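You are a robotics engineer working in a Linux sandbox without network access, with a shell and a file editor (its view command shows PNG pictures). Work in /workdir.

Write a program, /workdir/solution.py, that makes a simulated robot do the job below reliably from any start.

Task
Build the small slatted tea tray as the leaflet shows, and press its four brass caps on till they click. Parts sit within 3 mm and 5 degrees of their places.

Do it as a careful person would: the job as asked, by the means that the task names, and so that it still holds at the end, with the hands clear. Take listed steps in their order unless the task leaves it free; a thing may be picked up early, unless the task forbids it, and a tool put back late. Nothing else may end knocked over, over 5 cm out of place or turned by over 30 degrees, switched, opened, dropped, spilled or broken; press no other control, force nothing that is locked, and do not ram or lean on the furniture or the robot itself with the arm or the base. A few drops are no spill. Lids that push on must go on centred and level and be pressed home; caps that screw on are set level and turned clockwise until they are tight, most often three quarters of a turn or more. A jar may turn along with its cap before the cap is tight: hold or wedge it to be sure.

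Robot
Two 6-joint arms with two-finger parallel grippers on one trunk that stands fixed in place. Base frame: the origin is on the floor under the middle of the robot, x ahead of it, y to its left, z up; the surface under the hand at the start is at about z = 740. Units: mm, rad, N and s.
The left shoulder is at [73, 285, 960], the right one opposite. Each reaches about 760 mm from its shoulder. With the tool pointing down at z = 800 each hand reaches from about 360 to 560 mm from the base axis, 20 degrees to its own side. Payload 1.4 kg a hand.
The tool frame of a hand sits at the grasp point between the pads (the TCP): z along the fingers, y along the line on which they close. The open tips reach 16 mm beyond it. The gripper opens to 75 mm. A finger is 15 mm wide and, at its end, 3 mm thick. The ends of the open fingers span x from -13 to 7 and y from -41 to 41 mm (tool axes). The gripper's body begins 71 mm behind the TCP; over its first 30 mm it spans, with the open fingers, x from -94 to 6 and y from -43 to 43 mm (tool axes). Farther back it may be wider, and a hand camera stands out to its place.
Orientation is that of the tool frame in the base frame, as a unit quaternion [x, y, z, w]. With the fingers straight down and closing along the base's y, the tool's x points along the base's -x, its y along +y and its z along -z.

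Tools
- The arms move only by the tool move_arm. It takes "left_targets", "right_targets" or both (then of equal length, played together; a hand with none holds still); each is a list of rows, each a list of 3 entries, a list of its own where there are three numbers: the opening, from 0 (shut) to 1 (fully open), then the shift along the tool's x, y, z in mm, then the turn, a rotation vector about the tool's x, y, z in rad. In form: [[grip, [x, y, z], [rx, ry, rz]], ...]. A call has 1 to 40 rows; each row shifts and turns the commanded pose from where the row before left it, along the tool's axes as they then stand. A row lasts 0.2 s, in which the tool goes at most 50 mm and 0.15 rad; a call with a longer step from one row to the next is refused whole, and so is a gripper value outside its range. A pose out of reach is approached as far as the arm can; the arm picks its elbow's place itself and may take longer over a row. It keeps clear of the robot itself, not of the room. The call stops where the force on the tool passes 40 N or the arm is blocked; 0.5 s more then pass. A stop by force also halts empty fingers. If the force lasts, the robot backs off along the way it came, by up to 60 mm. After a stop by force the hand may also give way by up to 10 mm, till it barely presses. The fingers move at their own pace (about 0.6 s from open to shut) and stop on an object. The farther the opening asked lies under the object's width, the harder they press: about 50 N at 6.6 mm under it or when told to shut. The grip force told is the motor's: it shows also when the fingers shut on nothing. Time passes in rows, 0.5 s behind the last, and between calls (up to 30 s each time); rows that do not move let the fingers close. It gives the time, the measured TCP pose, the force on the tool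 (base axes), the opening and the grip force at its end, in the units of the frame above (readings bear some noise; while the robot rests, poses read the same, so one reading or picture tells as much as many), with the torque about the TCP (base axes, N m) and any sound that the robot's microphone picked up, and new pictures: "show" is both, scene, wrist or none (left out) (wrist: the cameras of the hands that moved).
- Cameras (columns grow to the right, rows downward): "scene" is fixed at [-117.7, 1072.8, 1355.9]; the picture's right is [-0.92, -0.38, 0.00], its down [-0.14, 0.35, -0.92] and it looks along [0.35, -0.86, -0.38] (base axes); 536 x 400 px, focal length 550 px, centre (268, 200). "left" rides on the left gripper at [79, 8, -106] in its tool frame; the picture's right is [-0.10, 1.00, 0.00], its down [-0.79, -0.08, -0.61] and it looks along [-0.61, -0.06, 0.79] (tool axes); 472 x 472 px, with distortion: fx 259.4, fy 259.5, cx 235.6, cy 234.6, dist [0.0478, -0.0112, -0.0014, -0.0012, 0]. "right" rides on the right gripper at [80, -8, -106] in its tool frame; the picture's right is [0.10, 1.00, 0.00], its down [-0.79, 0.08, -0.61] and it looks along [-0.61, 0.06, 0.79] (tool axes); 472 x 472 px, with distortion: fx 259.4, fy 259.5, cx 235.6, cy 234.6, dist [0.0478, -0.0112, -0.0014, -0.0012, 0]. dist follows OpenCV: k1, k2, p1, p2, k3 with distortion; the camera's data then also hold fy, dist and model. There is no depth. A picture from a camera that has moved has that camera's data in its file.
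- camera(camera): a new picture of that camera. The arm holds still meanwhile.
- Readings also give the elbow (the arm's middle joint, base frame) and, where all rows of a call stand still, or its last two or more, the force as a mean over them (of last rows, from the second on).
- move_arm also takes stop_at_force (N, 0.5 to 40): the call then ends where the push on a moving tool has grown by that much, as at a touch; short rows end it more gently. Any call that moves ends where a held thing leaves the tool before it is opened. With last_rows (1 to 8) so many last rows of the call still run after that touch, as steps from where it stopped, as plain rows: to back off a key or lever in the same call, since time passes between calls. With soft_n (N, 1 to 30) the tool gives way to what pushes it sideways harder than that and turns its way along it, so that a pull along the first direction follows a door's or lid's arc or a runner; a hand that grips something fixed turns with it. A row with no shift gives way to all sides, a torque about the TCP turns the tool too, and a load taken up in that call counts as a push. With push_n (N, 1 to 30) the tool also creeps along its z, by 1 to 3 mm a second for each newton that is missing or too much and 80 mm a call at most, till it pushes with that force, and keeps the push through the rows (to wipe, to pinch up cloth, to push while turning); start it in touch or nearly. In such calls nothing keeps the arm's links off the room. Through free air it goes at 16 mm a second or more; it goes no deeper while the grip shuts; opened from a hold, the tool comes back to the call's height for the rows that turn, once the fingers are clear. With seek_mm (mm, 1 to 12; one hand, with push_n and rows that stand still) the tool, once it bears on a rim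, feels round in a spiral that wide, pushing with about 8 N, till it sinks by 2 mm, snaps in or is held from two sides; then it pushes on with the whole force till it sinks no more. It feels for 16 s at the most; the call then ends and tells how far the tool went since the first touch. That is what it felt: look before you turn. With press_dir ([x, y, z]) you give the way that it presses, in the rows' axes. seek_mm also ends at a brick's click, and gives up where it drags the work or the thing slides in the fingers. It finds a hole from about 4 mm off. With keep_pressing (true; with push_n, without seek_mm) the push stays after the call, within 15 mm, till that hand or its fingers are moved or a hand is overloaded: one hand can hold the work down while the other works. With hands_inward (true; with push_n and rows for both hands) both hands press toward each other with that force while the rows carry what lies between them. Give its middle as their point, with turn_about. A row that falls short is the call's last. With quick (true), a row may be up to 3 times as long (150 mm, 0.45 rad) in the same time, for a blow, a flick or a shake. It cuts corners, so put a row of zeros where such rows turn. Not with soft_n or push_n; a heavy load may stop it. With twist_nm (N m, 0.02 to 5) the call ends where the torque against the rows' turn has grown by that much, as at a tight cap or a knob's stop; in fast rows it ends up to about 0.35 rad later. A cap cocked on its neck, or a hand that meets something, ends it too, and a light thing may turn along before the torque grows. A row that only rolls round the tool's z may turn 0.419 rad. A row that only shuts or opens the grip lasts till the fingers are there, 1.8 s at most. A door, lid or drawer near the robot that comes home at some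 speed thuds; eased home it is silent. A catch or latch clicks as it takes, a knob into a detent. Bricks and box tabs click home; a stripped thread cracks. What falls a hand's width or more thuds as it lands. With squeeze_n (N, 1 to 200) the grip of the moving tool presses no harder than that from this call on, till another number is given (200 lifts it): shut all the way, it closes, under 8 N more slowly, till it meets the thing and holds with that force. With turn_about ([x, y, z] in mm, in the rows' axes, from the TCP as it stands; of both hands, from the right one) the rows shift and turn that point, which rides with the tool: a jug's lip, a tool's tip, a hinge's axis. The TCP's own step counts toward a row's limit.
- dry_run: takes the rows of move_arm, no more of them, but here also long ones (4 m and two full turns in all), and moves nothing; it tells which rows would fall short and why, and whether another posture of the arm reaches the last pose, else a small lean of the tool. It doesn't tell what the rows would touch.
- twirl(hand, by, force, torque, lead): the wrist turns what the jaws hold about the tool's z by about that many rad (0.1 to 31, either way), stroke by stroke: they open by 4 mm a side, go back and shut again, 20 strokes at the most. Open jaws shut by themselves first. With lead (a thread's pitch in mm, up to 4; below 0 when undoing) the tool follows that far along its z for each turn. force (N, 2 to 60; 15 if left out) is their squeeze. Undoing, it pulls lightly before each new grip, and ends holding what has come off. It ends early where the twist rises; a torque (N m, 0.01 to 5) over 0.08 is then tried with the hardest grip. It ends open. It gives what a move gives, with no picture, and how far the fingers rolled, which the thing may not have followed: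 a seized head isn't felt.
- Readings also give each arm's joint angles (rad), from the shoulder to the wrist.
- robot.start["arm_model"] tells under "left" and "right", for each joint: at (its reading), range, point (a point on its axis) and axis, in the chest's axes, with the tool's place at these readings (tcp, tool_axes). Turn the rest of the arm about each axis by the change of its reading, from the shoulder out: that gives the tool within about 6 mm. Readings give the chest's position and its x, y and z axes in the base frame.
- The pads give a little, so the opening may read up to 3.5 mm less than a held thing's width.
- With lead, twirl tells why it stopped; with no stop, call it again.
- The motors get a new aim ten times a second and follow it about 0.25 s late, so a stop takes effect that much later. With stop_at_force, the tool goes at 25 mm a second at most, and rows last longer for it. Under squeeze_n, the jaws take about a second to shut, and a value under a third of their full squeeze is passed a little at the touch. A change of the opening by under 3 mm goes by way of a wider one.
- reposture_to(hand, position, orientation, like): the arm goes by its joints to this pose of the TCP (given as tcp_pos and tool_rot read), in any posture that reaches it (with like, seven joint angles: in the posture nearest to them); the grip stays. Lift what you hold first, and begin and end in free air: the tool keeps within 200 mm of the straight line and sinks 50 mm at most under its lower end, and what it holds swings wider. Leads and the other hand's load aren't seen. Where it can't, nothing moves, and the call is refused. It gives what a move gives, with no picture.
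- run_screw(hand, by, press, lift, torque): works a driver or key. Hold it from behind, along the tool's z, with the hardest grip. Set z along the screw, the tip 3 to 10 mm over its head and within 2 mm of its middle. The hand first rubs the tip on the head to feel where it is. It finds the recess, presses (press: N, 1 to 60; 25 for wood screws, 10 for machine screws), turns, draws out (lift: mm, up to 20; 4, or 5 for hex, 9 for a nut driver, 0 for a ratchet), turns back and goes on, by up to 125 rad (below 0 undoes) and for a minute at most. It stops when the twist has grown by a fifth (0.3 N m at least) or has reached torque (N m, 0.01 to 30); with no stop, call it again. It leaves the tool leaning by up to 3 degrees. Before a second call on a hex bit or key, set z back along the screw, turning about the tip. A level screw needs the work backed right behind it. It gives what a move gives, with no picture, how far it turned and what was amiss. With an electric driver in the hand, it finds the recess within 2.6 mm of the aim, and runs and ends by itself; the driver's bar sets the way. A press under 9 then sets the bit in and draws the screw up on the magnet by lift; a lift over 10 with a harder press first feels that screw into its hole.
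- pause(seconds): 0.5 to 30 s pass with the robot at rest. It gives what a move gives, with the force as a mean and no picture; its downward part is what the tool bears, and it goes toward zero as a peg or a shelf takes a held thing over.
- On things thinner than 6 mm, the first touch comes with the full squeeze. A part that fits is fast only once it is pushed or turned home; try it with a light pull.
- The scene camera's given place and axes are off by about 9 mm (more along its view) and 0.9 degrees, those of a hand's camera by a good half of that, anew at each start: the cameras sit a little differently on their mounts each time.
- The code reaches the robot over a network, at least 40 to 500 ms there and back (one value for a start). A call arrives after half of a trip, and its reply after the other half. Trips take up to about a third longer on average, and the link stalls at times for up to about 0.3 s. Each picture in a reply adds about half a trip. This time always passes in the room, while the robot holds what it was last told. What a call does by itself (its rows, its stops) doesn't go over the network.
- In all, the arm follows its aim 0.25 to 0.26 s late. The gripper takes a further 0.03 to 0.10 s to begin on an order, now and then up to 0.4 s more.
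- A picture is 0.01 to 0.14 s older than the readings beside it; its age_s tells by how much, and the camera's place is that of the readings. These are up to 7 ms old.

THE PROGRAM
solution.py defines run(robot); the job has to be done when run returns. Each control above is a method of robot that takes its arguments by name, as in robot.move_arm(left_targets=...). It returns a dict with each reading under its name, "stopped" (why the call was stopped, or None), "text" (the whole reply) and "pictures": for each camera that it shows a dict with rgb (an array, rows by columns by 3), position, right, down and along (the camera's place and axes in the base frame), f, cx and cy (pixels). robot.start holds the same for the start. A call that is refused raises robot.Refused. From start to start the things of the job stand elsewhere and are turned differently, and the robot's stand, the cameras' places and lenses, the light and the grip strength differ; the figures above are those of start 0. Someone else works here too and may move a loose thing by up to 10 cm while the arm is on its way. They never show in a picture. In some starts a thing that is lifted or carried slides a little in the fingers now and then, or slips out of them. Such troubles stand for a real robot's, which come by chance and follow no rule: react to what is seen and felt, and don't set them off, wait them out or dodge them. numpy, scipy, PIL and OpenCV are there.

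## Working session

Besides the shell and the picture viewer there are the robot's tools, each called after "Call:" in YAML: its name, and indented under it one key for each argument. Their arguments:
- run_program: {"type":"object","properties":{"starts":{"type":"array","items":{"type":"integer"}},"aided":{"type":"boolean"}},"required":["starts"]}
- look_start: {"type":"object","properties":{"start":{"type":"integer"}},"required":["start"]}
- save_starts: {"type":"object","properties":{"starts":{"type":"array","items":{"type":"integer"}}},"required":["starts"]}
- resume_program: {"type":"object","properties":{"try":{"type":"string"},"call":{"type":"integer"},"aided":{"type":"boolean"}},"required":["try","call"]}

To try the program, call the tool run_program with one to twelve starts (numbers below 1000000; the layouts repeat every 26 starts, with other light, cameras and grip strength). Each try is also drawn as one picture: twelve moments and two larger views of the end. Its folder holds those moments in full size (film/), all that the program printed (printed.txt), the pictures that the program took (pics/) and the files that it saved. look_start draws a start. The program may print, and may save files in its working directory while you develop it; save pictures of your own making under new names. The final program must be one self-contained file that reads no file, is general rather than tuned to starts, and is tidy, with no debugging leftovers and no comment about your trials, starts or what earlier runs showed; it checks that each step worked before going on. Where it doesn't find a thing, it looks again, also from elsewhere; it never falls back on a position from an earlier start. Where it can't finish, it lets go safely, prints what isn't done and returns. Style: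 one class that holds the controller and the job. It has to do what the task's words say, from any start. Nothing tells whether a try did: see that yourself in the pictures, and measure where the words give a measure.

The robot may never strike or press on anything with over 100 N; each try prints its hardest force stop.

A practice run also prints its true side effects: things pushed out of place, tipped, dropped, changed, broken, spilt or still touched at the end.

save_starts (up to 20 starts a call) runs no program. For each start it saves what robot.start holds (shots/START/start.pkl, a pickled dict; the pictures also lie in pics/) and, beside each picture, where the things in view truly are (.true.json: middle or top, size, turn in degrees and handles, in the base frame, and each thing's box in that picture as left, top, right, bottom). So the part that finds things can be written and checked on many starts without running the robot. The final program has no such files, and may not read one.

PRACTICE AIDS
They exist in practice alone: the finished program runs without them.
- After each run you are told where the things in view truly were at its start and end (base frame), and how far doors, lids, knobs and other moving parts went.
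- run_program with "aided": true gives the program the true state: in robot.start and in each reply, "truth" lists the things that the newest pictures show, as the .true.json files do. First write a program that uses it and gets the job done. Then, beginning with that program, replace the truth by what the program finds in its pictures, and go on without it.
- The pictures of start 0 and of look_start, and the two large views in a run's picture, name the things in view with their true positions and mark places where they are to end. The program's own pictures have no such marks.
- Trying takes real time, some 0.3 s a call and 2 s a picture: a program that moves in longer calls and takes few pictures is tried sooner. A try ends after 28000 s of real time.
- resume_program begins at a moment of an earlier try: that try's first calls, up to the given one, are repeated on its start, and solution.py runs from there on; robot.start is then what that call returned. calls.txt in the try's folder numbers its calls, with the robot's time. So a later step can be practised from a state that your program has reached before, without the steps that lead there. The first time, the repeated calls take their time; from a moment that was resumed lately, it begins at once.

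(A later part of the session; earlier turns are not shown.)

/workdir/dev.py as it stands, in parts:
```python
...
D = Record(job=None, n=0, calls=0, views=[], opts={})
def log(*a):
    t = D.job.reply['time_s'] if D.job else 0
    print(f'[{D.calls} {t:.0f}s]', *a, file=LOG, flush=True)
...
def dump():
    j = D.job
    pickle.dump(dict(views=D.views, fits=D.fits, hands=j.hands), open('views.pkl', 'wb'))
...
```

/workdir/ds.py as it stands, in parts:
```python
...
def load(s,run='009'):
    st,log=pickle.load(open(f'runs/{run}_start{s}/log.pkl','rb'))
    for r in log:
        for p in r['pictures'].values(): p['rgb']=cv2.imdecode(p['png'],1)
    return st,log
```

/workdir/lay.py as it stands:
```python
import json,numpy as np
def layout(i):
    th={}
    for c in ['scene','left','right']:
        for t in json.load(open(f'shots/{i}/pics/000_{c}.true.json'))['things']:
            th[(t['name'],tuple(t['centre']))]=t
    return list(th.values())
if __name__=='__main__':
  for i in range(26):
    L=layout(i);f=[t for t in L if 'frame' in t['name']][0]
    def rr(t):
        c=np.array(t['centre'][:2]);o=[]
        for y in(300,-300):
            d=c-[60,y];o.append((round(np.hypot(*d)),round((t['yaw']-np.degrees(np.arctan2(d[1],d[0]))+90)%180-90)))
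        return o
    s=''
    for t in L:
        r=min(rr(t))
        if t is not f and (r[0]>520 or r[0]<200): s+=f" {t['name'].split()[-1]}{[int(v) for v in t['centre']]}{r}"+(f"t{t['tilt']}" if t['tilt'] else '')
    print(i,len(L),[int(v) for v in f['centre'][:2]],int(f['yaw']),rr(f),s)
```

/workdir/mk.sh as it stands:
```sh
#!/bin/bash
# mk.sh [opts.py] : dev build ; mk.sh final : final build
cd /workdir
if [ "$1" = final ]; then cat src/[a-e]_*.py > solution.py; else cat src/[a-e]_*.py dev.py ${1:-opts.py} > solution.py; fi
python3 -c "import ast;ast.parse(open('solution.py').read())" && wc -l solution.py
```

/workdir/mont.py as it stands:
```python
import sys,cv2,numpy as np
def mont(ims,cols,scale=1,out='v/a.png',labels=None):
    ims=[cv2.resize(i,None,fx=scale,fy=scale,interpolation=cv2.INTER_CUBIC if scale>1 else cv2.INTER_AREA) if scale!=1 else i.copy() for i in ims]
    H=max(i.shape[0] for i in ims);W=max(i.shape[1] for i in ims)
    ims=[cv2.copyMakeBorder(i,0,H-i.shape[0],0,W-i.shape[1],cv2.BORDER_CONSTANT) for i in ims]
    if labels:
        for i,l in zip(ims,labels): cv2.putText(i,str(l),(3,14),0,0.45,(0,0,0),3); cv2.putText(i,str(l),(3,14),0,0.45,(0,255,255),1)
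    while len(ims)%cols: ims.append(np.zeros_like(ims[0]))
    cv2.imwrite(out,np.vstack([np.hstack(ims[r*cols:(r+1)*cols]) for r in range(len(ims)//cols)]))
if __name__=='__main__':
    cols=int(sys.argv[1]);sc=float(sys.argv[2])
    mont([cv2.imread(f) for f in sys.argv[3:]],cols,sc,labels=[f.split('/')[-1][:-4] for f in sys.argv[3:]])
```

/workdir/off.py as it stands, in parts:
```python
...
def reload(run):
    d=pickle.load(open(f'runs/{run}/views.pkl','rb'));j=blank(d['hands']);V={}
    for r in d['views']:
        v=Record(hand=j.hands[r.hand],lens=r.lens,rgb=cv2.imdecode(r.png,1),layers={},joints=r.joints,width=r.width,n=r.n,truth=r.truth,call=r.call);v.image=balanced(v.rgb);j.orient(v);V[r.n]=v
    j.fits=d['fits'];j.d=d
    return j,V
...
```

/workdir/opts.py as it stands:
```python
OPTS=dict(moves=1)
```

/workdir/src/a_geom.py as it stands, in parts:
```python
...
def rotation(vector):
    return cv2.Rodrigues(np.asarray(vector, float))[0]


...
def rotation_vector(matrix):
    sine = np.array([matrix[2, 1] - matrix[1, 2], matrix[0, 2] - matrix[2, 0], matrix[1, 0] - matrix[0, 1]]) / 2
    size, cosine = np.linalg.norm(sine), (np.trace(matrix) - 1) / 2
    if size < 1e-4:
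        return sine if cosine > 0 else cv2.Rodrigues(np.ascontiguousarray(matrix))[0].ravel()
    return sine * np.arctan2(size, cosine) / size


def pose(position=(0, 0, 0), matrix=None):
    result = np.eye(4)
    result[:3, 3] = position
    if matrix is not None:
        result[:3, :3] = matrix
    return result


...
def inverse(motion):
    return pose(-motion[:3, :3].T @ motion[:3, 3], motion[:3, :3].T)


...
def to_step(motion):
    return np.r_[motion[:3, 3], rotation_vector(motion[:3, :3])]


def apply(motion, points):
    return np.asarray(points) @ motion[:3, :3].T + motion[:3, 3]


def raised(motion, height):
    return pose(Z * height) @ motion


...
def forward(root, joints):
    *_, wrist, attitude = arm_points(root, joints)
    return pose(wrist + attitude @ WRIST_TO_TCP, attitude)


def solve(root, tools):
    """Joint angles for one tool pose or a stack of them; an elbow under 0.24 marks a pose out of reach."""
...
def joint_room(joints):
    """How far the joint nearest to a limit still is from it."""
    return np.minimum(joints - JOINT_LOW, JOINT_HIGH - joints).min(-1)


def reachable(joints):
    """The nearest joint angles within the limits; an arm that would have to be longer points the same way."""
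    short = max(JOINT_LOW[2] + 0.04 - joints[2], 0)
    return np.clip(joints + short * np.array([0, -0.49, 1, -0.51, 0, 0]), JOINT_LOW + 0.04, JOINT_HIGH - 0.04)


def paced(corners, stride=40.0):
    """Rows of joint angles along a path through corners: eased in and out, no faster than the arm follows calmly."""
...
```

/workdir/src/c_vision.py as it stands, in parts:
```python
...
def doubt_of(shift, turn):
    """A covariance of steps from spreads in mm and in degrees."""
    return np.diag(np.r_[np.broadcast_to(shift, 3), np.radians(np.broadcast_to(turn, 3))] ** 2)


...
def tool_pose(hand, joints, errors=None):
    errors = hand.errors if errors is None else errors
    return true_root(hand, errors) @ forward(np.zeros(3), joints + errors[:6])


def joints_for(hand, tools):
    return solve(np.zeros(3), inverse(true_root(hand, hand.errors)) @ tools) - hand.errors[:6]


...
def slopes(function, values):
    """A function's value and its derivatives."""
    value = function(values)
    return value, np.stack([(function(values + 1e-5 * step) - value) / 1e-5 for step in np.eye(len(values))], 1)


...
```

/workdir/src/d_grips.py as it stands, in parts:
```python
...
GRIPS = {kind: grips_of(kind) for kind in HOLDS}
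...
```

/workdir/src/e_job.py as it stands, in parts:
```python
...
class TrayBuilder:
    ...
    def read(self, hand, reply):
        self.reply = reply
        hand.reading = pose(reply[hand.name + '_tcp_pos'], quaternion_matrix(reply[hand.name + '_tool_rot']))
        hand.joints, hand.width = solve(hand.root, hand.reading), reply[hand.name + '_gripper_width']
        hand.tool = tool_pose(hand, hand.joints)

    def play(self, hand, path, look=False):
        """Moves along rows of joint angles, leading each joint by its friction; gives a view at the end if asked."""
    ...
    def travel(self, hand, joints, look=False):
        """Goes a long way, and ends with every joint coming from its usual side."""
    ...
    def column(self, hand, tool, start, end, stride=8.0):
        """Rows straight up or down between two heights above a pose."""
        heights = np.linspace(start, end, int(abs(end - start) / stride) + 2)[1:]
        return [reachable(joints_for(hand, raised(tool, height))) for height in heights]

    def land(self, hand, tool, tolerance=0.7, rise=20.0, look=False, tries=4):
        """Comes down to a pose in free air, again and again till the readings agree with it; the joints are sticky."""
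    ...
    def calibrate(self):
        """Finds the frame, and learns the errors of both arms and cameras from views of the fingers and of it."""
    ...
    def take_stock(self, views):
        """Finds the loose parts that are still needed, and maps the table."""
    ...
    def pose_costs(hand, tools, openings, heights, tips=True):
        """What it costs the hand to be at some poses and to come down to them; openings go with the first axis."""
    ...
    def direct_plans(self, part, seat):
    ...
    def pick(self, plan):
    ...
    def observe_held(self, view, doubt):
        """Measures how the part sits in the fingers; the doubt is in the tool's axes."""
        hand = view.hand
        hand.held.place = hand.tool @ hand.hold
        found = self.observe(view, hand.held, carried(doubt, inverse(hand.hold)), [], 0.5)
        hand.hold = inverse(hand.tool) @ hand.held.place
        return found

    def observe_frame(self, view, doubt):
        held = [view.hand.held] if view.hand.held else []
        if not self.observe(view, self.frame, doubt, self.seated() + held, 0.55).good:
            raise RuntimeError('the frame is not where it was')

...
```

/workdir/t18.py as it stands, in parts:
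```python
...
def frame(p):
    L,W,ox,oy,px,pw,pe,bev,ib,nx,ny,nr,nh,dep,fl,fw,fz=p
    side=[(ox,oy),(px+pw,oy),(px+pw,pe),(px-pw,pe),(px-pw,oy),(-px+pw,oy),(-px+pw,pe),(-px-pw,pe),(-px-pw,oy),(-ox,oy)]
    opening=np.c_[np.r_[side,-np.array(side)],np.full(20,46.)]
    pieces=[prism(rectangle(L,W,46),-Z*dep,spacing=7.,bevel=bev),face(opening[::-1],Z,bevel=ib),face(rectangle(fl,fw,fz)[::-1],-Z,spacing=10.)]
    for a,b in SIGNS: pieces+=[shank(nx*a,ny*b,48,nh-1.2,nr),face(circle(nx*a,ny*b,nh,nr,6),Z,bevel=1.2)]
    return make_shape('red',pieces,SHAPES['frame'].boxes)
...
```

```bash
cd /workdir && cat > o5.py <<'EOF'
STIFF=np.array([80,80,80,10,10,10])*1e3
def loaded(hand,tool,loads):
    q=joints_for(hand,tool);out=q.copy()
    for point,force in loads:
        _,J=slopes(lambda q:apply(tool_pose(hand,q),point),q)
        out+=J.T@force/STIFF
    return out
def prep(j,hand,seat):
    part=hand.held;turns=GRIPS[part.kind].turns
    costs=j.pose_costs(hand,(j.frame.place@seat.place@turns@inverse(hand.hold))[None],np.array([hand.width+4]),j.heights,False)[0]
    turn=turns[costs.argmin()]
    seating=lambda off=np.eye(4): j.frame.place@seat.place@turn@off@inverse(hand.hold)
    view=j.travel(hand,reachable(joints_for(hand,raised(seating(),seat.entry+45))),look=True)
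    j.observe_held(view,doubt_of((2,.3,2),(.3,2,.3)));j.observe_frame(view,doubt_of((3,3,2),(.4,.4,1.)))
    j.play(hand,paced([hand.goal,reachable(joints_for(hand,raised(seating(),seat.entry+35)))]))
    log('joints',joints_for(hand,seating()))
    return seating
def fetch(j,seat):
    plans=[p for part in j.parts if part.kind==seat.kind for p in j.direct_plans(part,seat)]
    plan=min(plans,key=lambda p:p.cost);j.pick(plan);return plan.hand
KD=[]
def keep(j,hand):
    KD.append((hand.number,solve(hand.root,hand.aim),hand.joints,j.reply[hand.name+'_contact_force'],j.reply[hand.name+'_moment']));pickle.dump(KD,open('kd.pkl','wb'))
# corner x,y,z, roll,pitch,yaw, toe force xyz, heel force y z
def script(m):
    R={'a':15,'b':22,'c':15,'d':22}[m];g={'a':1,'b':1,'c':1.7,'d':1.7}[m];d=10*np.sin(np.radians(R))*.8
    S=np.array([(66.5,1.5,-2,R,4,0, 0,0,0,0,0),
       (69.5,4.3,-d,R,4,0, 1.5,1.5,-1.5,0,0),
       (70,4.3,-d,R,.5,1.2, 2,1.2,-1,0,0),
       (70,4.3,-d,R,0,0, 2,1.3,-1,1.3,-1),
       (70,5,-d-1,R/2,0,0, 1.5,1.3,-1.2,1.3,-1.2),
       (70,5,-d-2,0,0,0, 1,1,-1.2,1,-1.2),
       (69.5,5,-9,0,0,0, 0,0,0,0,0)],float)
    S[:,6:]*=g
    return S
def main(j):
    j.take_stock(j.calibrate())
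    res={}
    seat=j.seats[1];K=seat.kind
    D.opts['moves']=0;hand=fetch(j,seat);seating=prep(j,hand,seat);E=seat.entry
    def row(s,a,b):
        r,p,y=np.radians(s[3:6]);R=rotation(Z*y*a*b)@rotation(Y*p*a)@rotation(-X*r*b)
        toe,heel=np.array([69.5*a,5*b,0]),np.array([-69.5*a,5*b,0])
        T=seating(pose(s[:3]*(a,b,1)+Z*E-R@toe,R));A=(seating()@hand.hold)[:3,:3]
        return loaded(hand,T,[(apply(hand.hold,toe),A@(s[6:9]*(a,b,1))),(apply(hand.hold,heel),A@(0,s[9]*b,s[10]))])
    def state(): return to_step(inverse(seating()@hand.hold)@hand.tool@hand.hold)-[0,0,E,0,0,0]
    def ends(a,b):
        P=inverse(seating()@hand.hold)@hand.tool@hand.hold
        return np.r_[(apply(P,(69.5*a,5*b,0))-Z*E)*(a,b,1),((apply(P,(-69.5*a,5*b,0))-Z*E)*(a,b,1))[1:]]
    def trial(m,n):
        f0=j.frame.place
        view=j.land(hand,raised(seating(),E+8),1.5,look=True,tries=1)
        j.observe_held(view,doubt_of((1,.3,1),(.3,1.5,.3)));j.observe_frame(view,j.frame.doubt+doubt_of(3.,1.5))
        d=to_step(inverse(f0)@j.frame.place);log('FRAME',np.round(np.hypot(*d[:2]),1),np.round(np.degrees(d[5]),1))
        S=script(m)
        opts=[(min(joint_room(np.array([row(s,a,b) for s in S])).min(),.12),a,b) for a in(1,-1) for b in(1,-1)]
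        opts=[o for o in opts if o[0]>=max(opts)[0]-1e-6];_,a,b=opts[n%len(opts)]
        T=tool_pose(hand,row(S[0],a,b))
        j.land(hand,raised(T,5),1.2,tries=3);j.play(hand,j.column(hand,T,5,0))
        E_=[ends(a,b)]
        for lo,hi in ((0,1),(1,3),(3,6)):
            j.play(hand,[row(s,a,b) for i in range(lo,hi) for s in np.linspace(S[i],S[i+1],4)[1:]]);E_.append(ends(a,b));keep(j,hand)
        ok=max(E_[-1][2],E_[-1][4])<-3.5
        if ok: j.play(hand,j.column(hand,seating(),E-9,3,5))
        s3=state();r=int(ok)+int(s3[2]<7-E);res.setdefault(m,[]).append(r)
        log('TRY',m,r,(a,b),*E_,'|',s3[:3])
        j.play(hand,j.column(hand,seating(),state()[2]+E,E+12))
    for n in range(8):
        for m in 'abcd': trial(m,n)
    print({k:''.join(map(str,v)) for k,v in res.items()})
OPTS=dict(main=main)
EOF
./mk.sh o5.py
```

```text
1480 solution.py
```

Call:
run_program:
  starts: [5,8,12]
  aided: true

```text
start 5: the program ran to its end; ended at 691 s after 364 calls; force stops 0; side effects: tt bearer is still touched; picture: runs/020_start5/film.png
truly, at the start (base frame, mm): tea tray frame middle [392.0, 1.0, 773.0], turned 176.0 degrees; small drip pan middle [484.0, -387.0, 759.0], turned 61.0 degrees; tray slat middle [215.0, 220.0, 755.0], turned -90.0 degrees; tray slat middle [258.0, 220.0, 755.0], turned -90.0 degrees; tray slat middle [331.0, 250.0, 755.0], turned 87.0 degrees; tray slat middle [387.0, 220.0, 755.0], turned -90.0 degrees; tray slat middle [438.0, 292.0, 755.0], turned -87.0 degrees; notched bearer middle [479.0, 228.0, 757.0], turned 92.0 degrees; end rail middle [239.0, -509.0, 746.0], turned 160.0 degrees; notched bearer middle [525.0, 292.0, 757.0], turned -73.0 degrees; end rail middle [227.0, -370.0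, 754.0], turned 179.0 degrees; brass cap middle [358.0, -212.0, 755.0], turned 55.0 degrees; brass cap middle [437.0, -110.0, 747.0], turned 77.0 degrees; brass cap middle [449.0, -170.0, 747.0], turned 115.0 degrees; brass cap middle [211.0, -143.0, 747.0], turned -108.0 degrees; slat board middle [365.0, 220.0, 744.0], turned -90.0 degrees
truly, at the end (base frame, mm): tea tray frame middle [389.0, 18.0, 773.0], turned 172.0 degrees; small drip pan middle [484.0, -387.0, 759.0], turned 61.0 degrees; tray slat middle [215.0, 220.0, 755.0], turned -90.0 degrees; tray slat middle [258.0, 220.0, 755.0], turned -90.0 degrees; tray slat middle [331.0, 250.0, 755.0], turned 87.0 degrees; tray slat middle [387.0, 220.0, 755.0], turned -90.0 degrees; tray slat middle [438.0, 292.0, 755.0], turned -87.0 degrees; notched bearer middle [479.0, 228.0, 757.0], turned 92.0 degrees; end rail middle [239.0, -509.0, 746.0], turned 160.0 degrees; notched bearer middle [330.0, 25.0, 806.0], turned -97.0 degrees; end rail middle [227.0, -370.0, 754.0], turned 179.0 degrees; brass cap middle [358.0, -212.0, 755.0], turned 55.0 degrees; brass cap middle [437.0, -110.0, 747.0], turned 77.0 degrees; brass cap middle [449.0, -170.0, 747.0], turned 115.0 degrees; brass cap middle [211.0, -143.0, 747.0], turned -108.0 degrees; slat board middle [365.0, 220.0, 744.0], turned -90.0 degrees
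{'a': '22222222', 'b': '20222202', 'c': '20202220', 'd': '20220202'}
filled --------------- 691.0 364

start 8: the program ran to its end; ended at 792 s after 356 calls; force stops 0; side effects: tt bearer is still touched; picture: runs/020_start8/film.png
truly, at the start (base frame, mm): tea tray frame middle [401.0, 5.0, 773.0], turned 125.0 degrees; small drip pan middle [540.0, -260.0, 759.0], turned -90.0 degrees; tray slat middle [315.0, 270.0, 755.0], turned -90.0 degrees; tray slat middle [358.0, 270.0, 755.0], turned -90.0 degrees; tray slat middle [401.0, 270.0, 755.0], turned -90.0 degrees; tray slat middle [444.0, 270.0, 755.0], turned -90.0 degrees; tray slat middle [487.0, 270.0, 755.0], turned -90.0 degrees; tray slat middle [530.0, 270.0, 755.0], turned -90.0 degrees; notched bearer middle [579.0, 45.0, 749.0], turned -86.0 degrees; end rail middle [440.0, -234.0, 754.0], turned -94.0 degrees; notched bearer middle [630.0, 354.0, 757.0], turned -89.0 degrees; end rail middle [379.0, -260.0, 754.0], turned -90.0 degrees; brass cap middle [434.0, -403.0, 747.0], turned -40.0 degrees; brass cap middle [330.0, -407.0, 747.0], turned -140.0 degrees; brass cap middle [346.0, -257.0, 755.0], turned -81.0 degrees; brass cap middle [281.0, -402.0, 747.0], turned -109.0 degrees
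truly, at the end (base frame, mm): tea tray frame middle [391.0, 7.0, 773.0], turned 130.0 degrees; small drip pan middle [540.0, -260.0, 759.0], turned -90.0 degrees; tray slat middle [315.0, 270.0, 755.0], turned -90.0 degrees; tray slat middle [358.0, 270.0, 755.0], turned -90.0 degrees; tray slat middle [401.0, 270.0, 755.0], turned -90.0 degrees; tray slat middle [444.0, 270.0, 755.0], turned -90.0 degrees; tray slat middle [487.0, 270.0, 755.0], turned -90.0 degrees; tray slat middle [530.0, 270.0, 755.0], turned -90.0 degrees; notched bearer middle [356.0, 50.0, 804.0], turned 40.0 degrees; end rail middle [440.0, -234.0, 754.0], turned -94.0 degrees; notched bearer middle [630.0, 354.0, 757.0], turned -89.0 degrees; end rail middle [379.0, -260.0, 754.0], turned -90.0 degrees; brass cap middle [434.0, -403.0, 747.0], turned -40.0 degrees; brass cap middle [330.0, -407.0, 747.0], turned -140.0 degrees; brass cap middle [346.0, -257.0, 755.0], turned -81.0 degrees; brass cap middle [281.0, -402.0, 747.0], turned -109.0 degrees
{'a': '21102012', 'b': '01022022', 'c': '00120202', 'd': '10120202'}
filled --------------- 791.5 356

start 12: the program ran to its end; ended at 165 s after 52 calls; force stops 0; side effects: none; picture: runs/020_start12/film.png
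truly, at the start (base frame, mm): tea tray frame middle [371.0, -82.0, 773.0], turned 160.0 degrees; small drip pan middle [515.0, -426.0, 759.0], turned -4.0 degrees; tray slat middle [209.0, 249.0, 755.0], turned 93.0 degrees; tray slat middle [258.0, 170.0, 755.0], turned -90.0 degrees; tray slat middle [301.0, 170.0, 755.0], turned -90.0 degrees; tray slat middle [344.0, 170.0, 755.0], turned -90.0 degrees; tray slat middle [387.0, 170.0, 755.0], turned -90.0 degrees; tray slat middle [430.0, 170.0, 755.0], turned -90.0 degrees; notched bearer middle [564.0, 232.0, 755.0], turned 3.0 degrees; end rail middle [393.0, -318.0, 754.0], turned 171.0 degrees; notched bearer middle [516.0, 120.0, 757.0], turned -102.0 degrees; end rail middle [208.0, -498.0, 752.0], turned 61.0 degrees; brass cap middle [269.0, -311.0, 755.0], turned 39.0 degrees; brass cap middle [300.0, -491.0, 747.0], turned -166.0 degrees; brass cap middle [376.0, -412.0, 755.0], turned 16.0 degrees; brass cap middle [212.0, -190.0, 747.0], turned -162.0 degrees
truly, at the end (base frame, mm): tea tray frame middle [371.0, -82.0, 773.0], turned 160.0 degrees; small drip pan middle [515.0, -426.0, 759.0], turned -4.0 degrees; tray slat middle [209.0, 249.0, 755.0], turned 93.0 degrees; tray slat middle [258.0, 170.0, 755.0], turned -90.0 degrees; tray slat middle [301.0, 170.0, 755.0], turned -90.0 degrees; tray slat middle [344.0, 170.0, 755.0], turned -90.0 degrees; tray slat middle [387.0, 170.0, 755.0], turned -90.0 degrees; tray slat middle [430.0, 170.0, 755.0], turned -90.0 degrees; notched bearer middle [564.0, 232.0, 755.0], turned 3.0 degrees; end rail middle [393.0, -318.0, 754.0], turned 171.0 degrees; notched bearer middle [494.0, 141.0, 757.0], turned -101.0 degrees; end rail middle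 [208.0, -498.0, 752.0], turned 61.0 degrees; brass cap middle [269.0, -311.0, 755.0], turned 39.0 degrees; brass cap middle [300.0, -491.0, 747.0], turned -166.0 degrees; brass cap middle [376.0, -412.0, 755.0], turned 16.0 degrees; brass cap middle [212.0, -190.0, 747.0], turned -162.0 degrees
ost);j.pick(plan);return plan.hand
                                        ~~~~~~^^^^^^
  File "solution.py", line 1369, in g
    r = f(self, *a, **k)
  File "solution.py", line 1218, in pick
    raise RuntimeError(f'the {part.kind} is not where it was')
RuntimeError: the bearer is not where it was

filled --------------- 164.6 52
```

```bash
cd /workdir && for s in 8 5; do grep -E "TRY|joints|FRAME" runs/020_start$s/log.txt | sed 's/^\[[^]]*\] //' | tr -s ' ' | paste -sd' ' | sed 's/ FRAME/\nF/g' | cut -c1-190 | head -$((s==8?34:14)); done
cat > t19.py <<'EOF'
exec(open('off.py').read())
KD=pickle.load(open('runs/020_start8/kd.pkl','rb'))+pickle.load(open('runs/020_start5/kd.pkl','rb'))
D=[];T=[]
for n,aim,q,F,M in KD:
    T0=forward(np.zeros(3),q)
    _,J=slopes(lambda q:np.r_[forward(np.zeros(3),q)[:3,3]/1000,rotation_vector(forward(np.zeros(3),q)[:3,:3]@T0[:3,:3].T)],q)
    T.append(J.T@np.r_[F,M]);D.append(aim-q)
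D,T=np.array(D),np.array(T)
for i in range(6): print(i,np.polyfit(D[:,i],T[:,i],1),np.corrcoef(D[:,i],T[:,i])[0,1].round(2),D[:,i].std().round(4))
EOF
python3 t19.py
```

```text
joints [-0.7 0.6 1.8 0.7 0.3 1.4]
F 0.3 0.1 TRY a 2 (1, 1) [67.7 1.1 -0.5 1.3 8.6] [73. 4.9 -3.2 5. 4.7] [74.7 5.8 -2.6 6.3 -3.4] [69.4 4.2 -9.5 4.5 -9.3] | [ 0.2 -0. -19.4]
F 0.7 0.2 TRY b 0 (1, 1) [67.1 0.6 -1.4 1.1 8.1] [71.3 4.7 -2.6 5.2 5.9] [73.1 5.5 -1.8 5.8 -0.9] [68.4 4.7 -3.9 5.4 -2. ] | [-1. 0.1 -3. ]
F 0.6 0.2 TRY c 0 (1, 1) [66.8 0.8 0.3 1.1 9.4] [74.5 7.2 -2.8 6.9 4. ] [80. 10.6 -2.3 11.3 -5.3] [71. 9. -3.5 10.4 -4.1] | [ 1.7 4.7 -3.9]
F 4.2 1.9 TRY d 1 (1, 1) [67. 1.3 -0.3 2. 9.5] [72.2 6.2 -2. 6.4 6. ] [77.5 8.7 -1.9 8.4 -5.1] [69.9 7.3 -3.8 9.1 -3.9] | [ 0.6 3.2 -13.2]
F 2.4 1.5 TRY a 1 (1, -1) [65.6 2.4 -2.3 2.5 7.1] [69.4 5.7 -4.1 3.8 5. ] [70.2 7.6 -4. 9.3 -5.8] [68.7 5.3 -5.9 5.7 -6.6] | [ -1.2 -0.7 -15. ]
F 1.4 -0.1 TRY b 1 (-1, -1) [65.8 1.5 -3.2 1.7 6.7] [73.6 10.1 -7.1 7.5 1.8] [ 79.2 31.3 -12.5 29.4 -17.2] [70.9 4.3 -6. 4.7 -6.8] | [ 0.9 0.6 -15.3]
F 0.4 -0.0 TRY c 0 (1, -1) [65.7 1.4 -0.8 0.5 9.5] [73.5 8.8 -3.3 5. 4.2] [74.1 10.7 -3.9 10.5 -7.2] [68.9 6.5 -2.4 6.9 -2.5] | [-0.3 -1.7 -2.4]
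F 2.0 -0.3 TRY d 0 (1, -1) [66.3 1.7 -1.5 1.5 7.7] [73.3 6.7 -3.9 3.5 3.8] [73.3 9.2 -4.8 7.4 -6.8] [68.5 5.5 -2.5 6.7 -2.5] | [-0.7 -1. -2.5]
F 0.8 -0.2 TRY a 1 (-1, 1) [65.7 1.9 -1.5 2. 8.3] [77.6 20.9 -4.4 18.9 1.8] [81. 29.1 -2.4 29.8 -8.6] [72.4 16.6 -5.3 14.9 -7.6] | [-3.5 11.6 -9.9]
F 0.3 0.2 TRY b 0 (-1, 1) [66.1 2.8 -1.7 1.9 7.6] [75.9 15.5 -3.2 13.1 3. ] [80.6 23.7 -1.7 24.3 -7.7] [74.4 18.8 -2.5 17.5 -5.8] | [-5.4 13.1 -4.4]
F 0.6 0.1 TRY c 1 (-1, 1) [66. 1.9 -1.5 1.2 7.8] [82.6 30.6 -4.6 28.1 -0.7] [ 91.1 44.7 -1.4 47.4 -11.9] [72. 16.1 -4.4 14.9 -6.6] | [-3.6 10.7 -8.4]
F 0.6 -0.0 TRY d 1 (-1, 1) [66.8 1.7 -2.1 1.8 7.8] [82.6 27. -4.9 24. -1. ] [ 87.8 34.7 -3. 36.5 -12.5] [72.5 13.6 -5.2 12.6 -6.7] | [-3.4 9.1 -8.1]
F 0.5 0.3 TRY a 0 (-1, -1) [65.5 1. -2.2 2.1 7.2] [71.3 5.3 -4.9 5.6 3.2] [70.4 5.6 -4.7 5. -3.1] [68.9 5. -2.6 5. -2.6] | [ 0. 0.1 -2.5]
F 0.7 0.0 TRY b 2 (-1, -1) [64.7 1.9 -2.2 2.7 8.1] [70.8 5.5 -3.6 6. 4.7] [71.3 6. -4.3 5.6 -4.6] [67.8 4. -6.4 4.6 -5.6] | [ 2. -0.1 -20.2]
F 0.1 0.2 TRY c 2 (-1, -1) [65.8 0.7 -1.2 1.5 8.6] [71.9 7.1 -3.6 6.6 3.6] [72.8 9.5 -4. 9.5 -4.3] [69.2 6.6 -5.9 6.8 -6.4] | [ 0.7 -2. -19.4]
F 3.3 0.3 TRY d 2 (-1, -1) [66.1 0.9 -2.2 1.7 7.4] [71.8 6.5 -4.2 5.8 3.5] [73. 8.8 -4.9 8. -5.3] [68.7 5.9 -7. 5.9 -7.1] | [ 0.7 -1.3 -19.8]
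F 2.7 0.3 TRY a 2 (1, 1) [65.7 0.9 -1.2 1.5 8.8] [71. 5.2 -3.2 5.6 5.2] [73.8 6. -2.1 6.3 -3.1] [68.6 4.7 -9.8 5.3 -9.3] | [ -0.2 0.4 -20.1]
F 0.7 0.3 TRY b 2 (1, 1) [66.1 2.1 -1.8 2.2 8.2] [69.8 4.1 -2.5 4.7 6.9] [73.9 5.3 -2.8 5.7 -3.4] [68.9 4.8 -9.6 5.3 -8.9] | [ 0. 0.1 -19.4]
F 0.7 0.2 TRY c 0 (1, 1) [65.5 1.7 -1.3 2.1 8.5] [73.5 6.6 -3.9 6.8 4.3] [77.8 11. -0.8 12.4 -2.5] [69.6 9.7 -2.5 11.6 -2.2] | [ 0.9 5.6 -2.5]
F 4.2 2.2 TRY d 0 (1, 1) [65.9 1.1 -0.6 1.8 8.7] [71.2 5.3 -2.1 5.5 5.7] [75.8 8.3 -1.5 6.3 -3.7] [69.9 6.7 -4.2 6.2 -3.2] | [ 1.3 1.4 -3.7]
F 3.1 1.6 TRY a 0 (1, -1) [65.8 2.5 -1.1 2.3 7.8] [71.8 6.9 -2.5 4.5 5.3] [71.5 8.1 -3.1 7.8 -4.9] [67.8 4.7 -2.7 5.4 -2.5] | [-0.9 -0. -2.6]
F 1.9 -0.6 TRY b 0 (1, -1) [65.6 1.9 0.8 1.7 10.3] [70.2 4.5 -0.5 2.1 8. ] [70.7 5.1 -1.1 5.1 -3.4] [67.1 3.8 -2. 4.5 -1.4] | [-1.6 0.9 -1.7]
F 0.3 -0.1 TRY c 2 (1, -1) [66. 1.8 0.9 1.1 10.5] [73.6 7.7 -2.1 4.6 5.7] [74. 8.8 -2. 7.2 -4.8] [68.9 6.3 -5.8 6.6 -6.5] | [ 1.6 -2. -20. ]
F 3.0 0.1 TRY d 2 (1, -1) [65.2 1.4 -2.2 0.7 7.2] [72.1 7.3 -4.5 4. 3.3] [72.6 9.9 -5.2 7.3 -6.7] [69. 7.8 -7. 8.1 -7.5] | [ 0.5 -3.5 -20.3]
F 3.6 0.2 TRY a 1 (-1, 1) [65. 2. -1.8 1.4 7.8] [75.9 15.8 -2.8 13.7 3.8] [80.4 28.7 -1.4 29.7 -8. ] [73. 17.4 -3.8 15.8 -7.2] | [ -4.4 12.4 -10. ]
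F 0.5 0.2 TRY b 2 (-1, 1) [64.9 1.8 -1.8 1.4 7.4] [71.1 4.5 -4.9 3.7 2.8] [71.3 7.4 -4. 4. -4.6] [68.4 7.6 -7.5 4.4 -8.8] | [ -0. 1.2 -17.4]
F 2.2 -0.8 TRY c 0 (-1, 1) [65.7 2.3 -0.5 1. 8.4] [72. 7.7 -3. 5.9 4.1] [73. 10.9 -0.4 9.4 0.2] [70. 10. 1.7 9. 1.1] | [-1.5 4.4 1.3]
F 3.1 -1.6 TRY d 0 (-1, 1) [65. 1.5 -1.1 1.2 8.4] [70.6 7.3 -4. 5.9 3.7] [70.6 9.2 -1.3 7.7 0. ] [68.9 8.7 0.8 7.5 1.1] | [-0.4 3. 0.9]
F 1.9 -0.9 TRY a 2 (-1, -1) [64.4 0.6 -1.4 1.9 8.3] [70.5 5.9 -3.6 7. 4.1] [69.5 6.1 -2.9 6. -2. ] [66.8 3.9 -6. 4.4 -5.7] | [ 2.2 -0.2 -21. ]
F 1.0 0.0 TRY b 2 (-1, -1) [65.6 1.5 -2.2 3. 7. ] [70. 5.2 -3.5 5.9 4.2] [69.5 5.9 -3.3 5.3 -2.3] [66.5 4.2 -8. 5.1 -7.5] | [ 2.5 -0.4 -19.7]
F 1.1 0.2 TRY c 2 (-1, -1) [65.3 1.2 -1.3 2.8 7.6] [70.4 6.8 -3.5 6.4 3.6] [70.9 9. -3.3 8.8 -2.2] [67.8 5.7 -5.6 6.7 -5.8] | [ 0.8 -1.6 -19.9]
F 3.3 0.0 TRY d 2 (-1, -1) [64.9 2. -1.7 2.7 7.2] [70.8 7.3 -4.5 6.9 2.6] [70.3 8.4 -4.4 8. -3.5] [67.2 5.1 -7.7 6.2 -8.8] | [ 1.4 -1.3 -19.5]
joints [-0.9 0.8 1.6 0.8 -0. -0.7]
F 0.2 -0.0 TRY a 2 (1, 1) [66.2 1.5 -1.4 0.8 8.2] [69.7 6.5 -3.4 5.1 5.8] [69.1 8.7 -3.8 7.9 -3.1] [69.7 4.3 -6.2 3.7 -6.9] | [ 0.3 -0.5 -19.4]
F 0.1 -0.2 TRY b 2 (1, 1) [67.5 2.4 -1.8 2.3 7.6] [69.4 5.7 -4.2 5. 5. ] [69.1 7.4 -4.2 8. -4.8] [69.5 3.7 -5.2 3.9 -5.4] | [ 1.2 -0.1 -21. ]
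F 0.5 -0.1 TRY c 2 (1, 1) [65.1 1.2 0.4 1.1 10.4] [70.4 8.5 -5. 6.8 3.4] [70.7 11.7 -3.4 12.6 -4.4] [71.7 6.3 -7. 6.5 -8.1] | [ 2. 2.3 -19.8]
F 3.3 -0.1 TRY d 2 (1, 1) [66.3 2. -0.6 1.2 8.9] [70.7 6.8 -5.7 6.2 3.3] [71.8 10.5 -4.3 11.3 -5.4] [72.7 6.2 -7.9 6.8 -9.2] | [ 4.4 2.6 -21.8]
F 4.2 0.0 TRY a 2 (1, -1) [65.1 1.8 -0.8 2.1 9.5] [71.7 5.6 -2.8 5. 5.1] [71.7 6.7 -2.7 6. -3.4] [67.8 4.5 -6.9 3.8 -5.9] | [ -1.9 1.1 -19.4]
F 0.5 0.0 TRY b 0 (1, -1) [66.4 2.7 -1.6 3. 7.7] [69.6 4.9 -3.4 4.8 5.1] [70.7 5.8 -2.1 5.8 -1.5] [67.5 4.2 -2.8 3.5 -2.3] | [-1.7 1.1 -2.6]
F 0.4 -0.1 TRY c 0 (1, -1) [66.8 2. -0.3 1.9 9. ] [73.8 9.7 -2.9 8.3 4.6] [74.9 9.7 -0.6 9.7 -2.7] [70.4 6.4 -0.9 6.7 -1.9] | [ 1.2 -1.6 -1.4]
F 2.4 -1.1 TRY d 0 (1, -1) [66.5 1.9 -1.6 1.9 8.3] [72.7 7.5 -4.6 6.3 3.6] [74.2 10.3 -1.7 9.6 -2.6] [70.1 6.4 -2. 7.3 -1.5] | [ 0.9 -1.9 -1.8]
F 2.5 -1.2 TRY a 2 (-1, 1) [67.6 1.2 -0.3 0.8 9.3] [72.6 8. -3.4 7. 4.2] [73.2 7.5 -3.7 5.8 -2.6] [69.8 4.3 -5.1 4. -5.9] | [ 0.7 0.1 -19.4]
F 0.7 0.0 TRY b 2 (1, 1) [65.4 1.8 -0.7 2.6 8.8] [69. 5.3 -4.3 4.9 4.9] [68. 7.3 -4.1 8.1 -3.3] [68.7 3.4 -4.4 3.9 -4. ] | [ -0.1 -0.2 -18.1]
F 0.8 -0.1 TRY c 2 (-1, 1) [66.5 1.7 -0.2 1.4 9. ] [73.2 8.5 -4.2 7.2 2.5] [75.1 9.5 -4.8 8.2 -5.8] [71.3 6.6 -4.9 6.9 -5.7] | [ -1.4 2. -17.6]
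F 2.9 0.4 TRY d 2 (-1, 1) [66.9 2.1 -1.4 2. 8.6] [72.4 8.1 -4.3 7.1 3.3] [74.6 8.4 -5. 6.6 -5.7] [70. 4.6 -4.6 4.1 -5.1] | [ 0.2 0.2 -18.8]
F 1.2 -0.1 TRY a 2 (-1, -1) [65.6 1.9 -0.6 2.3 8.4] [69.4 6.2 -3.4 5.9 6.3] [70.5 7.1 -2.8 6.9 -2.8] [70.4 3.8 -7.3 4.6 -8.5] | [ -1.9 0.5 -19.3]
0 [-66.96   0.02] -0.93 0.0112
1 [-44.74  -0.21] -0.63 0.0163
2 [-81.96   0.44] -0.86 0.0185
3 [-15.04  -0.02] -0.79 0.06
4 [-10.17  -0.01] -0.94 0.0408
5 [-10.27  -0.01] -0.77 0.0173
```

```bash
cd /workdir && python3 -c "
exec(open('off.py').read())
j,V=reload('020_start8')
v=V[max(V)]
for t in v.truth[:4]: print(t)
"; grep -m1 SEEK runs/019_start12/log.txt | cut -c1-700
```

```text
{'name': 'tea tray frame', 'centre': [391.0, 4.0, 773.0], 'size': [228.0, 152.0, 66.0], 'yaw': 130.0, 'tilt': 0, 'foot_top_z': [740.0, 806.0]}
{'name': 'small drip pan', 'centre': [540.0, -260.0, 759.0], 'size': [197.0, 125.0, 23.0], 'yaw': -90.0, 'tilt': 0, 'foot_top_z': [748.0, 771.0]}
{'name': 'tray slat', 'centre': [315.0, 270.0, 755.0], 'size': [198.0, 14.0, 14.0], 'yaw': -90.0, 'tilt': 0, 'foot_top_z': [748.0, 762.0]}
{'name': 'tray slat', 'centre': [358.0, 270.0, 755.0], 'size': [198.0, 14.0, 14.0], 'yaw': -90.0, 'tilt': 0, 'foot_top_z': [748.0, 762.0]}
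[258 533s] SEEK time_s: 532.7 | left_tcp_pos: [322.8, -58.3, 809.7] | left_tool_rot: [0.822, 0.569, 0.01, -0.032] | left_contact_force: [0.0, -3.0, 9.2] | left_mean force: [-0.86, 0.07, 7.75] | left_moment: [-0.12, 0.1, 0.04] | left_gripper_width: 8.8 | left_grip_force: 58.1 | left_joint angles: [1.023, 0.984, 0.0, 1.063, 1.159, 1.587, -0.908] | left_elbow: [184.1, 95.0, 1105.9] | right_tcp_pos: [235.9, -448.0, 945.4] | right_tool_rot: [0.336, 0.942, -0.001, -0.006] | right_contact_force: [-0.6, -1.1, 0.3] | right_mean force: [-0.02, 0.04, 0.06] | right_moment: [0.04, 0.0, -0.01] | right_gripper_width: 0.0 | right_grip_force: 42.8 | right_joint angles: [-0.695, 0.026, 0.0, 1.939, 1.187, 1.57
```

```bash
cd /workdir && python3 - <<'EOF'
s=open('o5.py').read()
a=s.index("def script(m):");b=s.index("def main(j):")
s=s[:a]+'''def script(m):
    R={'a':15,'b':22,'c':15,'d':22}[m];g={'a':1,'b':1,'c':1.5,'d':1.5}[m];d=10*np.sin(np.radians(R))+1.2
    S=np.array([(66.8,2,-d,R,4,0, 0,0,0,0,0),
       (66.8,2,-d,R,4,0, 0,0,-.7,0,0),
       (71,2,-d,R,4,0, 0,0,-.7,0,0),
       (71,2,-d,R,3,0, 1.7,0,-.7,0,0),
       (71,2,-d,R,0,0, 1.7,0,-.7,0,-.7),
       (70,4.5,-d-.5,R,0,0, .7,1.1,-1,1.1,-1),
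       (69.5,5,-d-1.5,R/2,0,0, 0,1.1,-1,1.1,-1),
       (69.5,5,-d-2.5,0,0,0, 0,1,-1,1,-1),
       (69.5,5,-10,0,0,0, 0,0,-.7,0,-.7)],float)
    S[:,6:]*=g
    return S
'''+s[b:]
s=s.replace("((0,1),(1,3),(3,6))","((0,3),(3,4),(4,5),(5,8))").replace("max(E_[-1][2],E_[-1][4])<-3.5","max(E_[-1][2],E_[-1][4])<-5.5")
s=s.replace("if ok: j.play(hand,j.column(hand,seating(),E-9,3,5))","if ok: j.play(hand,j.column(hand,raised(seating(pose(state()[:3]*(1,1,0))),0),E-10,2,4))")
s=s.replace("    plan=min(plans,key=lambda p:p.cost);j.pick(plan);return plan.hand",'''    for plan in sorted(plans,key=lambda p:p.cost):
        try: j.pick(plan);return plan.hand
        except RuntimeError as e: log(e)''')
s=s.replace("range(8)","range(6)")
open('o5.py','w').write(s)
EOF
./mk.sh o5.py
```

```text
1484 solution.py
```

Call:
run_program:
  starts: [2,6,8,12,22]
  aided: true

```text
start 2: the program ran to its end; ended at 707 s after 319 calls; force stops 0; side effects: tt bearer is still touched; picture: runs/021_start2/film.png
truly, at the start (base frame, mm): tea tray frame middle [455.0, 8.0, 773.0], turned -82.0 degrees; small drip pan middle [539.0, -333.0, 759.0], turned -149.0 degrees; tray slat middle [265.0, 270.0, 755.0], turned -90.0 degrees; tray slat middle [308.0, 270.0, 755.0], turned -90.0 degrees; tray slat middle [351.0, 270.0, 755.0], turned -90.0 degrees; tray slat middle [394.0, 270.0, 755.0], turned -90.0 degrees; tray slat middle [437.0, 270.0, 755.0], turned -90.0 degrees; tray slat middle [480.0, 270.0, 755.0], turned -90.0 degrees; notched bearer middle [523.0, 270.0, 757.0], turned -90.0 degrees; end rail middle [408.0, -168.0, 754.0], turned 161.0 degrees; notched bearer middle [626.0, 304.0, 754.0], turned 29.0 degrees; end rail middle [308.0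, -302.0, 754.0], turned -92.0 degrees; brass cap middle [374.0, -356.0, 755.0], turned 31.0 degrees; brass cap middle [258.0, -284.0, 755.0], turned 92.0 degrees; brass cap middle [257.0, -24.0, 747.0], turned 116.0 degrees; brass cap middle [276.0, -76.0, 747.0], turned -14.0 degrees
truly, at the end (base frame, mm): tea tray frame middle [457.0, 10.0, 773.0], turned -82.0 degrees; small drip pan middle [539.0, -333.0, 759.0], turned -149.0 degrees; tray slat middle [265.0, 270.0, 755.0], turned -90.0 degrees; tray slat middle [308.0, 270.0, 755.0], turned -90.0 degrees; tray slat middle [351.0, 270.0, 755.0], turned -90.0 degrees; tray slat middle [394.0, 270.0, 755.0], turned -90.0 degrees; tray slat middle [437.0, 270.0, 755.0], turned -90.0 degrees; tray slat middle [480.0, 270.0, 755.0], turned -90.0 degrees; notched bearer middle [451.0, 69.0, 803.0], turned -172.0 degrees; end rail middle [408.0, -168.0, 754.0], turned 161.0 degrees; notched bearer middle [626.0, 304.0, 754.0], turned 29.0 degrees; end rail middle [308.0, -302.0, 754.0], turned -92.0 degrees; brass cap middle [374.0, -356.0, 755.0], turned 31.0 degrees; brass cap middle [258.0, -284.0, 755.0], turned 92.0 degrees; brass cap middle [257.0, -24.0, 747.0], turned 116.0 degrees; brass cap middle [276.0, -76.0, 747.0], turned -14.0 degrees
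{'a': '222220', 'b': '222222', 'c': '220222', 'd': '122222'}
filled --------------- 706.8 319

start 6: the program did not end by itself; ended at 146 s after 49 calls; force stops 0; side effects: none; picture: runs/021_start6/film.png
truly, at the start (base frame, mm): tea tray frame middle [406.0, -33.0, 773.0], turned 24.0 degrees; small drip pan middle [541.0, -386.0, 759.0], turned 45.0 degrees; tray slat middle [228.0, 292.0, 747.0], turned -89.0 degrees; tray slat middle [308.0, 220.0, 755.0], turned -90.0 degrees; tray slat middle [351.0, 220.0, 755.0], turned -90.0 degrees; tray slat middle [394.0, 220.0, 755.0], turned -90.0 degrees; tray slat middle [437.0, 220.0, 755.0], turned -90.0 degrees; tray slat middle [479.0, 291.0, 755.0], turned -93.0 degrees; notched bearer middle [523.0, 220.0, 757.0], turned -90.0 degrees; end rail middle [331.0, -196.0, 754.0], turned 3.0 degrees; notched bearer middle [617.0, 223.0, 754.0], turned -160.0 degrees; end rail middle [329.0, -310.0, 754.0], turned -90.0 degrees; brass cap middle [235.0, -68.0, 747.0], turned -58.0 degrees; brass cap middle [281.0, -369.0, 755.0], turned -163.0 degrees; brass cap middle [346.0, -490.0, 747.0], turned -154.0 degrees; pan board middle [410.0, -310.0, 744.0], turned -90.0 degrees
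truly, at the end (base frame, mm): tea tray frame middle [406.0, -33.0, 773.0], turned 24.0 degrees; small drip pan middle [541.0, -386.0, 759.0], turned 45.0 degrees; tray slat middle [228.0, 292.0, 747.0], turned -89.0 degrees; tray slat middle [308.0, 220.0, 755.0], turned -90.0 degrees; tray slat middle [351.0, 220.0, 755.0], turned -90.0 degrees; tray slat middle [394.0, 220.0, 755.0], turned -90.0 degrees; tray slat middle [437.0, 220.0, 755.0], turned -90.0 degrees; tray slat middle [479.0, 291.0, 755.0], turned -93.0 degrees; notched bearer middle [523.0, 220.0, 757.0], turned -90.0 degrees; end rail middle [331.0, -196.0, 754.0], turned 3.0 degrees; notched bearer middle [617.0, 223.0, 754.0], turned -160.0 degrees; end rail middle [329.0, -310.0, 754.0], turned -90.0 degrees; brass cap middle [281.0, -369.0, 755.0], turned -163.0 degrees; brass cap middle [241.0, -405.0, 747.0], turned 72.0 degrees; brass cap middle [346.0, -490.0, 747.0], turned -154.0 degrees; slat board middle [415.0, 220.0, 744.0], turned -90.0 degrees

start 8: the program ran to its end; ended at 776 s after 309 calls; force stops 0; side effects: tt bearer is still touched; picture: runs/021_start8/film.png
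truly, at the start (base frame, mm): tea tray frame middle [401.0, 5.0, 773.0], turned 125.0 degrees; small drip pan middle [540.0, -260.0, 759.0], turned -90.0 degrees; tray slat middle [315.0, 270.0, 755.0], turned -90.0 degrees; tray slat middle [358.0, 270.0, 755.0], turned -90.0 degrees; tray slat middle [401.0, 270.0, 755.0], turned -90.0 degrees; tray slat middle [444.0, 270.0, 755.0], turned -90.0 degrees; tray slat middle [487.0, 270.0, 755.0], turned -90.0 degrees; tray slat middle [530.0, 270.0, 755.0], turned -90.0 degrees; notched bearer middle [579.0, 45.0, 749.0], turned -86.0 degrees; end rail middle [440.0, -234.0, 754.0], turned -94.0 degrees; notched bearer middle [630.0, 354.0, 757.0], turned -89.0 degrees; end rail middle [379.0, -260.0, 754.0], turned -90.0 degrees; brass cap middle [434.0, -403.0, 747.0], turned -40.0 degrees; brass cap middle [330.0, -407.0, 747.0], turned -140.0 degrees; brass cap middle [346.0, -257.0, 755.0], turned -81.0 degrees; brass cap middle [281.0, -402.0, 747.0], turned -109.0 degrees
truly, at the end (base frame, mm): tea tray frame middle [402.0, 8.0, 773.0], turned 123.0 degrees; small drip pan middle [540.0, -260.0, 759.0], turned -90.0 degrees; tray slat middle [315.0, 270.0, 755.0], turned -90.0 degrees; tray slat middle [358.0, 270.0, 755.0], turned -90.0 degrees; tray slat middle [401.0, 270.0, 755.0], turned -90.0 degrees; tray slat middle [444.0, 270.0, 755.0], turned -90.0 degrees; tray slat middle [487.0, 270.0, 755.0], turned -90.0 degrees; tray slat middle [530.0, 270.0, 755.0], turned -90.0 degrees; notched bearer middle [372.0, 56.0, 806.0], turned 33.0 degrees; end rail middle [440.0, -234.0, 754.0], turned -94.0 degrees; notched bearer middle [630.0, 354.0, 757.0], turned -89.0 degrees; end rail middle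 [379.0, -260.0, 754.0], turned -90.0 degrees; brass cap middle [434.0, -403.0, 747.0], turned -40.0 degrees; brass cap middle [330.0, -407.0, 747.0], turned -140.0 degrees; brass cap middle [346.0, -257.0, 755.0], turned -81.0 degrees; brass cap middle [281.0, -402.0, 747.0], turned -109.0 degrees
{'a': '222220', 'b': '120001', 'c': '220020', 'd': '222012'}
filled --------------- 776.1 309

start 12: the program ran to its end; ended at 696 s after 300 calls; force stops 0; side effects: tt bearer is still touched; picture: runs/021_start12/film.png
truly, at the start (base frame, mm): tea tray frame middle [371.0, -82.0, 773.0], turned 160.0 degrees; small drip pan middle [515.0, -426.0, 759.0], turned -4.0 degrees; tray slat middle [209.0, 249.0, 755.0], turned 93.0 degrees; tray slat middle [258.0, 170.0, 755.0], turned -90.0 degrees; tray slat middle [301.0, 170.0, 755.0], turned -90.0 degrees; tray slat middle [344.0, 170.0, 755.0], turned -90.0 degrees; tray slat middle [387.0, 170.0, 755.0], turned -90.0 degrees; tray slat middle [430.0, 170.0, 755.0], turned -90.0 degrees; notched bearer middle [564.0, 232.0, 755.0], turned 3.0 degrees; end rail middle [393.0, -318.0, 754.0], turned 171.0 degrees; notched bearer middle [516.0, 120.0, 757.0], turned -102.0 degrees; end rail middle [208.0, -498.0, 752.0], turned 61.0 degrees; brass cap middle [269.0, -311.0, 755.0], turned 39.0 degrees; brass cap middle [300.0, -491.0, 747.0], turned -166.0 degrees; brass cap middle [376.0, -412.0, 755.0], turned 16.0 degrees; brass cap middle [212.0, -190.0, 747.0], turned -162.0 degrees
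truly, at the end (base frame, mm): tea tray frame middle [371.0, -75.0, 773.0], turned 157.0 degrees; small drip pan middle [515.0, -426.0, 759.0], turned -4.0 degrees; tray slat middle [209.0, 249.0, 755.0], turned 93.0 degrees; tray slat middle [258.0, 170.0, 755.0], turned -90.0 degrees; tray slat middle [301.0, 170.0, 755.0], turned -90.0 degrees; tray slat middle [344.0, 170.0, 755.0], turned -90.0 degrees; tray slat middle [387.0, 170.0, 755.0], turned -90.0 degrees; tray slat middle [430.0, 170.0, 755.0], turned -90.0 degrees; notched bearer middle [564.0, 232.0, 755.0], turned 3.0 degrees; end rail middle [393.0, -318.0, 754.0], turned 171.0 degrees; notched bearer middle [318.0, -52.0, 802.0], turned 68.0 degrees; end rail middle [208.0, -498.0, 752.0], turned 61.0 degrees; brass cap middle [269.0, -311.0, 755.0], turned 39.0 degrees; brass cap middle [300.0, -491.0, 747.0], turned -166.0 degrees; brass cap middle [376.0, -412.0, 755.0], turned 16.0 degrees; brass cap middle [212.0, -190.0, 747.0], turned -162.0 degrees
{'a': '022020', 'b': '022020', 'c': '002020', 'd': '202000'}
filled --------------- 696.2 300

start 22: the program did not end by itself; ended at 144 s after 48 calls; force stops 0; side effects: none; picture: runs/021_start22/film.png
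truly, at the start (base frame, mm): tea tray frame middle [490.0, 5.0, 773.0], turned -90.0 degrees; small drip pan middle [566.0, -350.0, 759.0], turned 80.0 degrees; tray slat middle [313.0, 304.0, 755.0], turned -91.0 degrees; tray slat middle [358.0, 270.0, 755.0], turned -90.0 degrees; tray slat middle [401.0, 270.0, 755.0], turned -90.0 degrees; tray slat middle [585.0, 255.0, 755.0], turned 88.0 degrees; tray slat middle [484.0, 235.0, 755.0], turned -91.0 degrees; tray slat middle [625.0, 169.0, 755.0], turned -87.0 degrees; notched bearer middle [546.0, 369.0, 757.0], turned -90.0 degrees; end rail middle [433.0, -260.0, 754.0], turned -90.0 degrees; notched bearer middle [685.0, 340.0, 753.0], turned -151.0 degrees; end rail middle [379.0, -260.0, 754.0], turned -90.0 degrees; brass cap middle [385.0, 12.0, 747.0], turned 71.0 degrees; brass cap middle [503.0, -206.0, 755.0], turned 168.0 degrees; brass cap middle [326.0, -410.0, 747.0], turned 91.0 degrees; brass cap middle [368.0, -470.0, 747.0], turned 16.0 degrees
truly, at the end (base frame, mm): tea tray frame middle [490.0, 5.0, 773.0], turned -90.0 degrees; small drip pan middle [566.0, -350.0, 759.0], turned 80.0 degrees; tray slat middle [313.0, 304.0, 755.0], turned -91.0 degrees; tray slat middle [358.0, 270.0, 755.0], turned -90.0 degrees; tray slat middle [401.0, 270.0, 755.0], turned -90.0 degrees; tray slat middle [585.0, 255.0, 755.0], turned 88.0 degrees; tray slat middle [484.0, 235.0, 755.0], turned -91.0 degrees; tray slat middle [625.0, 169.0, 755.0], turned -87.0 degrees; notched bearer middle [546.0, 369.0, 757.0], turned -90.0 degrees; end rail middle [433.0, -260.0, 754.0], turned -90.0 degrees; notched bearer middle [685.0, 340.0, 753.0], turned -151.0 degrees; end rail middle [379.0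, -260.0, 754.0], turned -90.0 degrees; brass cap middle [385.0, 12.0, 747.0], turned 71.0 degrees; brass cap middle [503.0, -206.0, 755.0], turned 168.0 degrees; brass cap middle [326.0, -410.0, 747.0], turned 91.0 degrees; brass cap middle [368.0, -470.0, 747.0], turned 16.0 degrees
```

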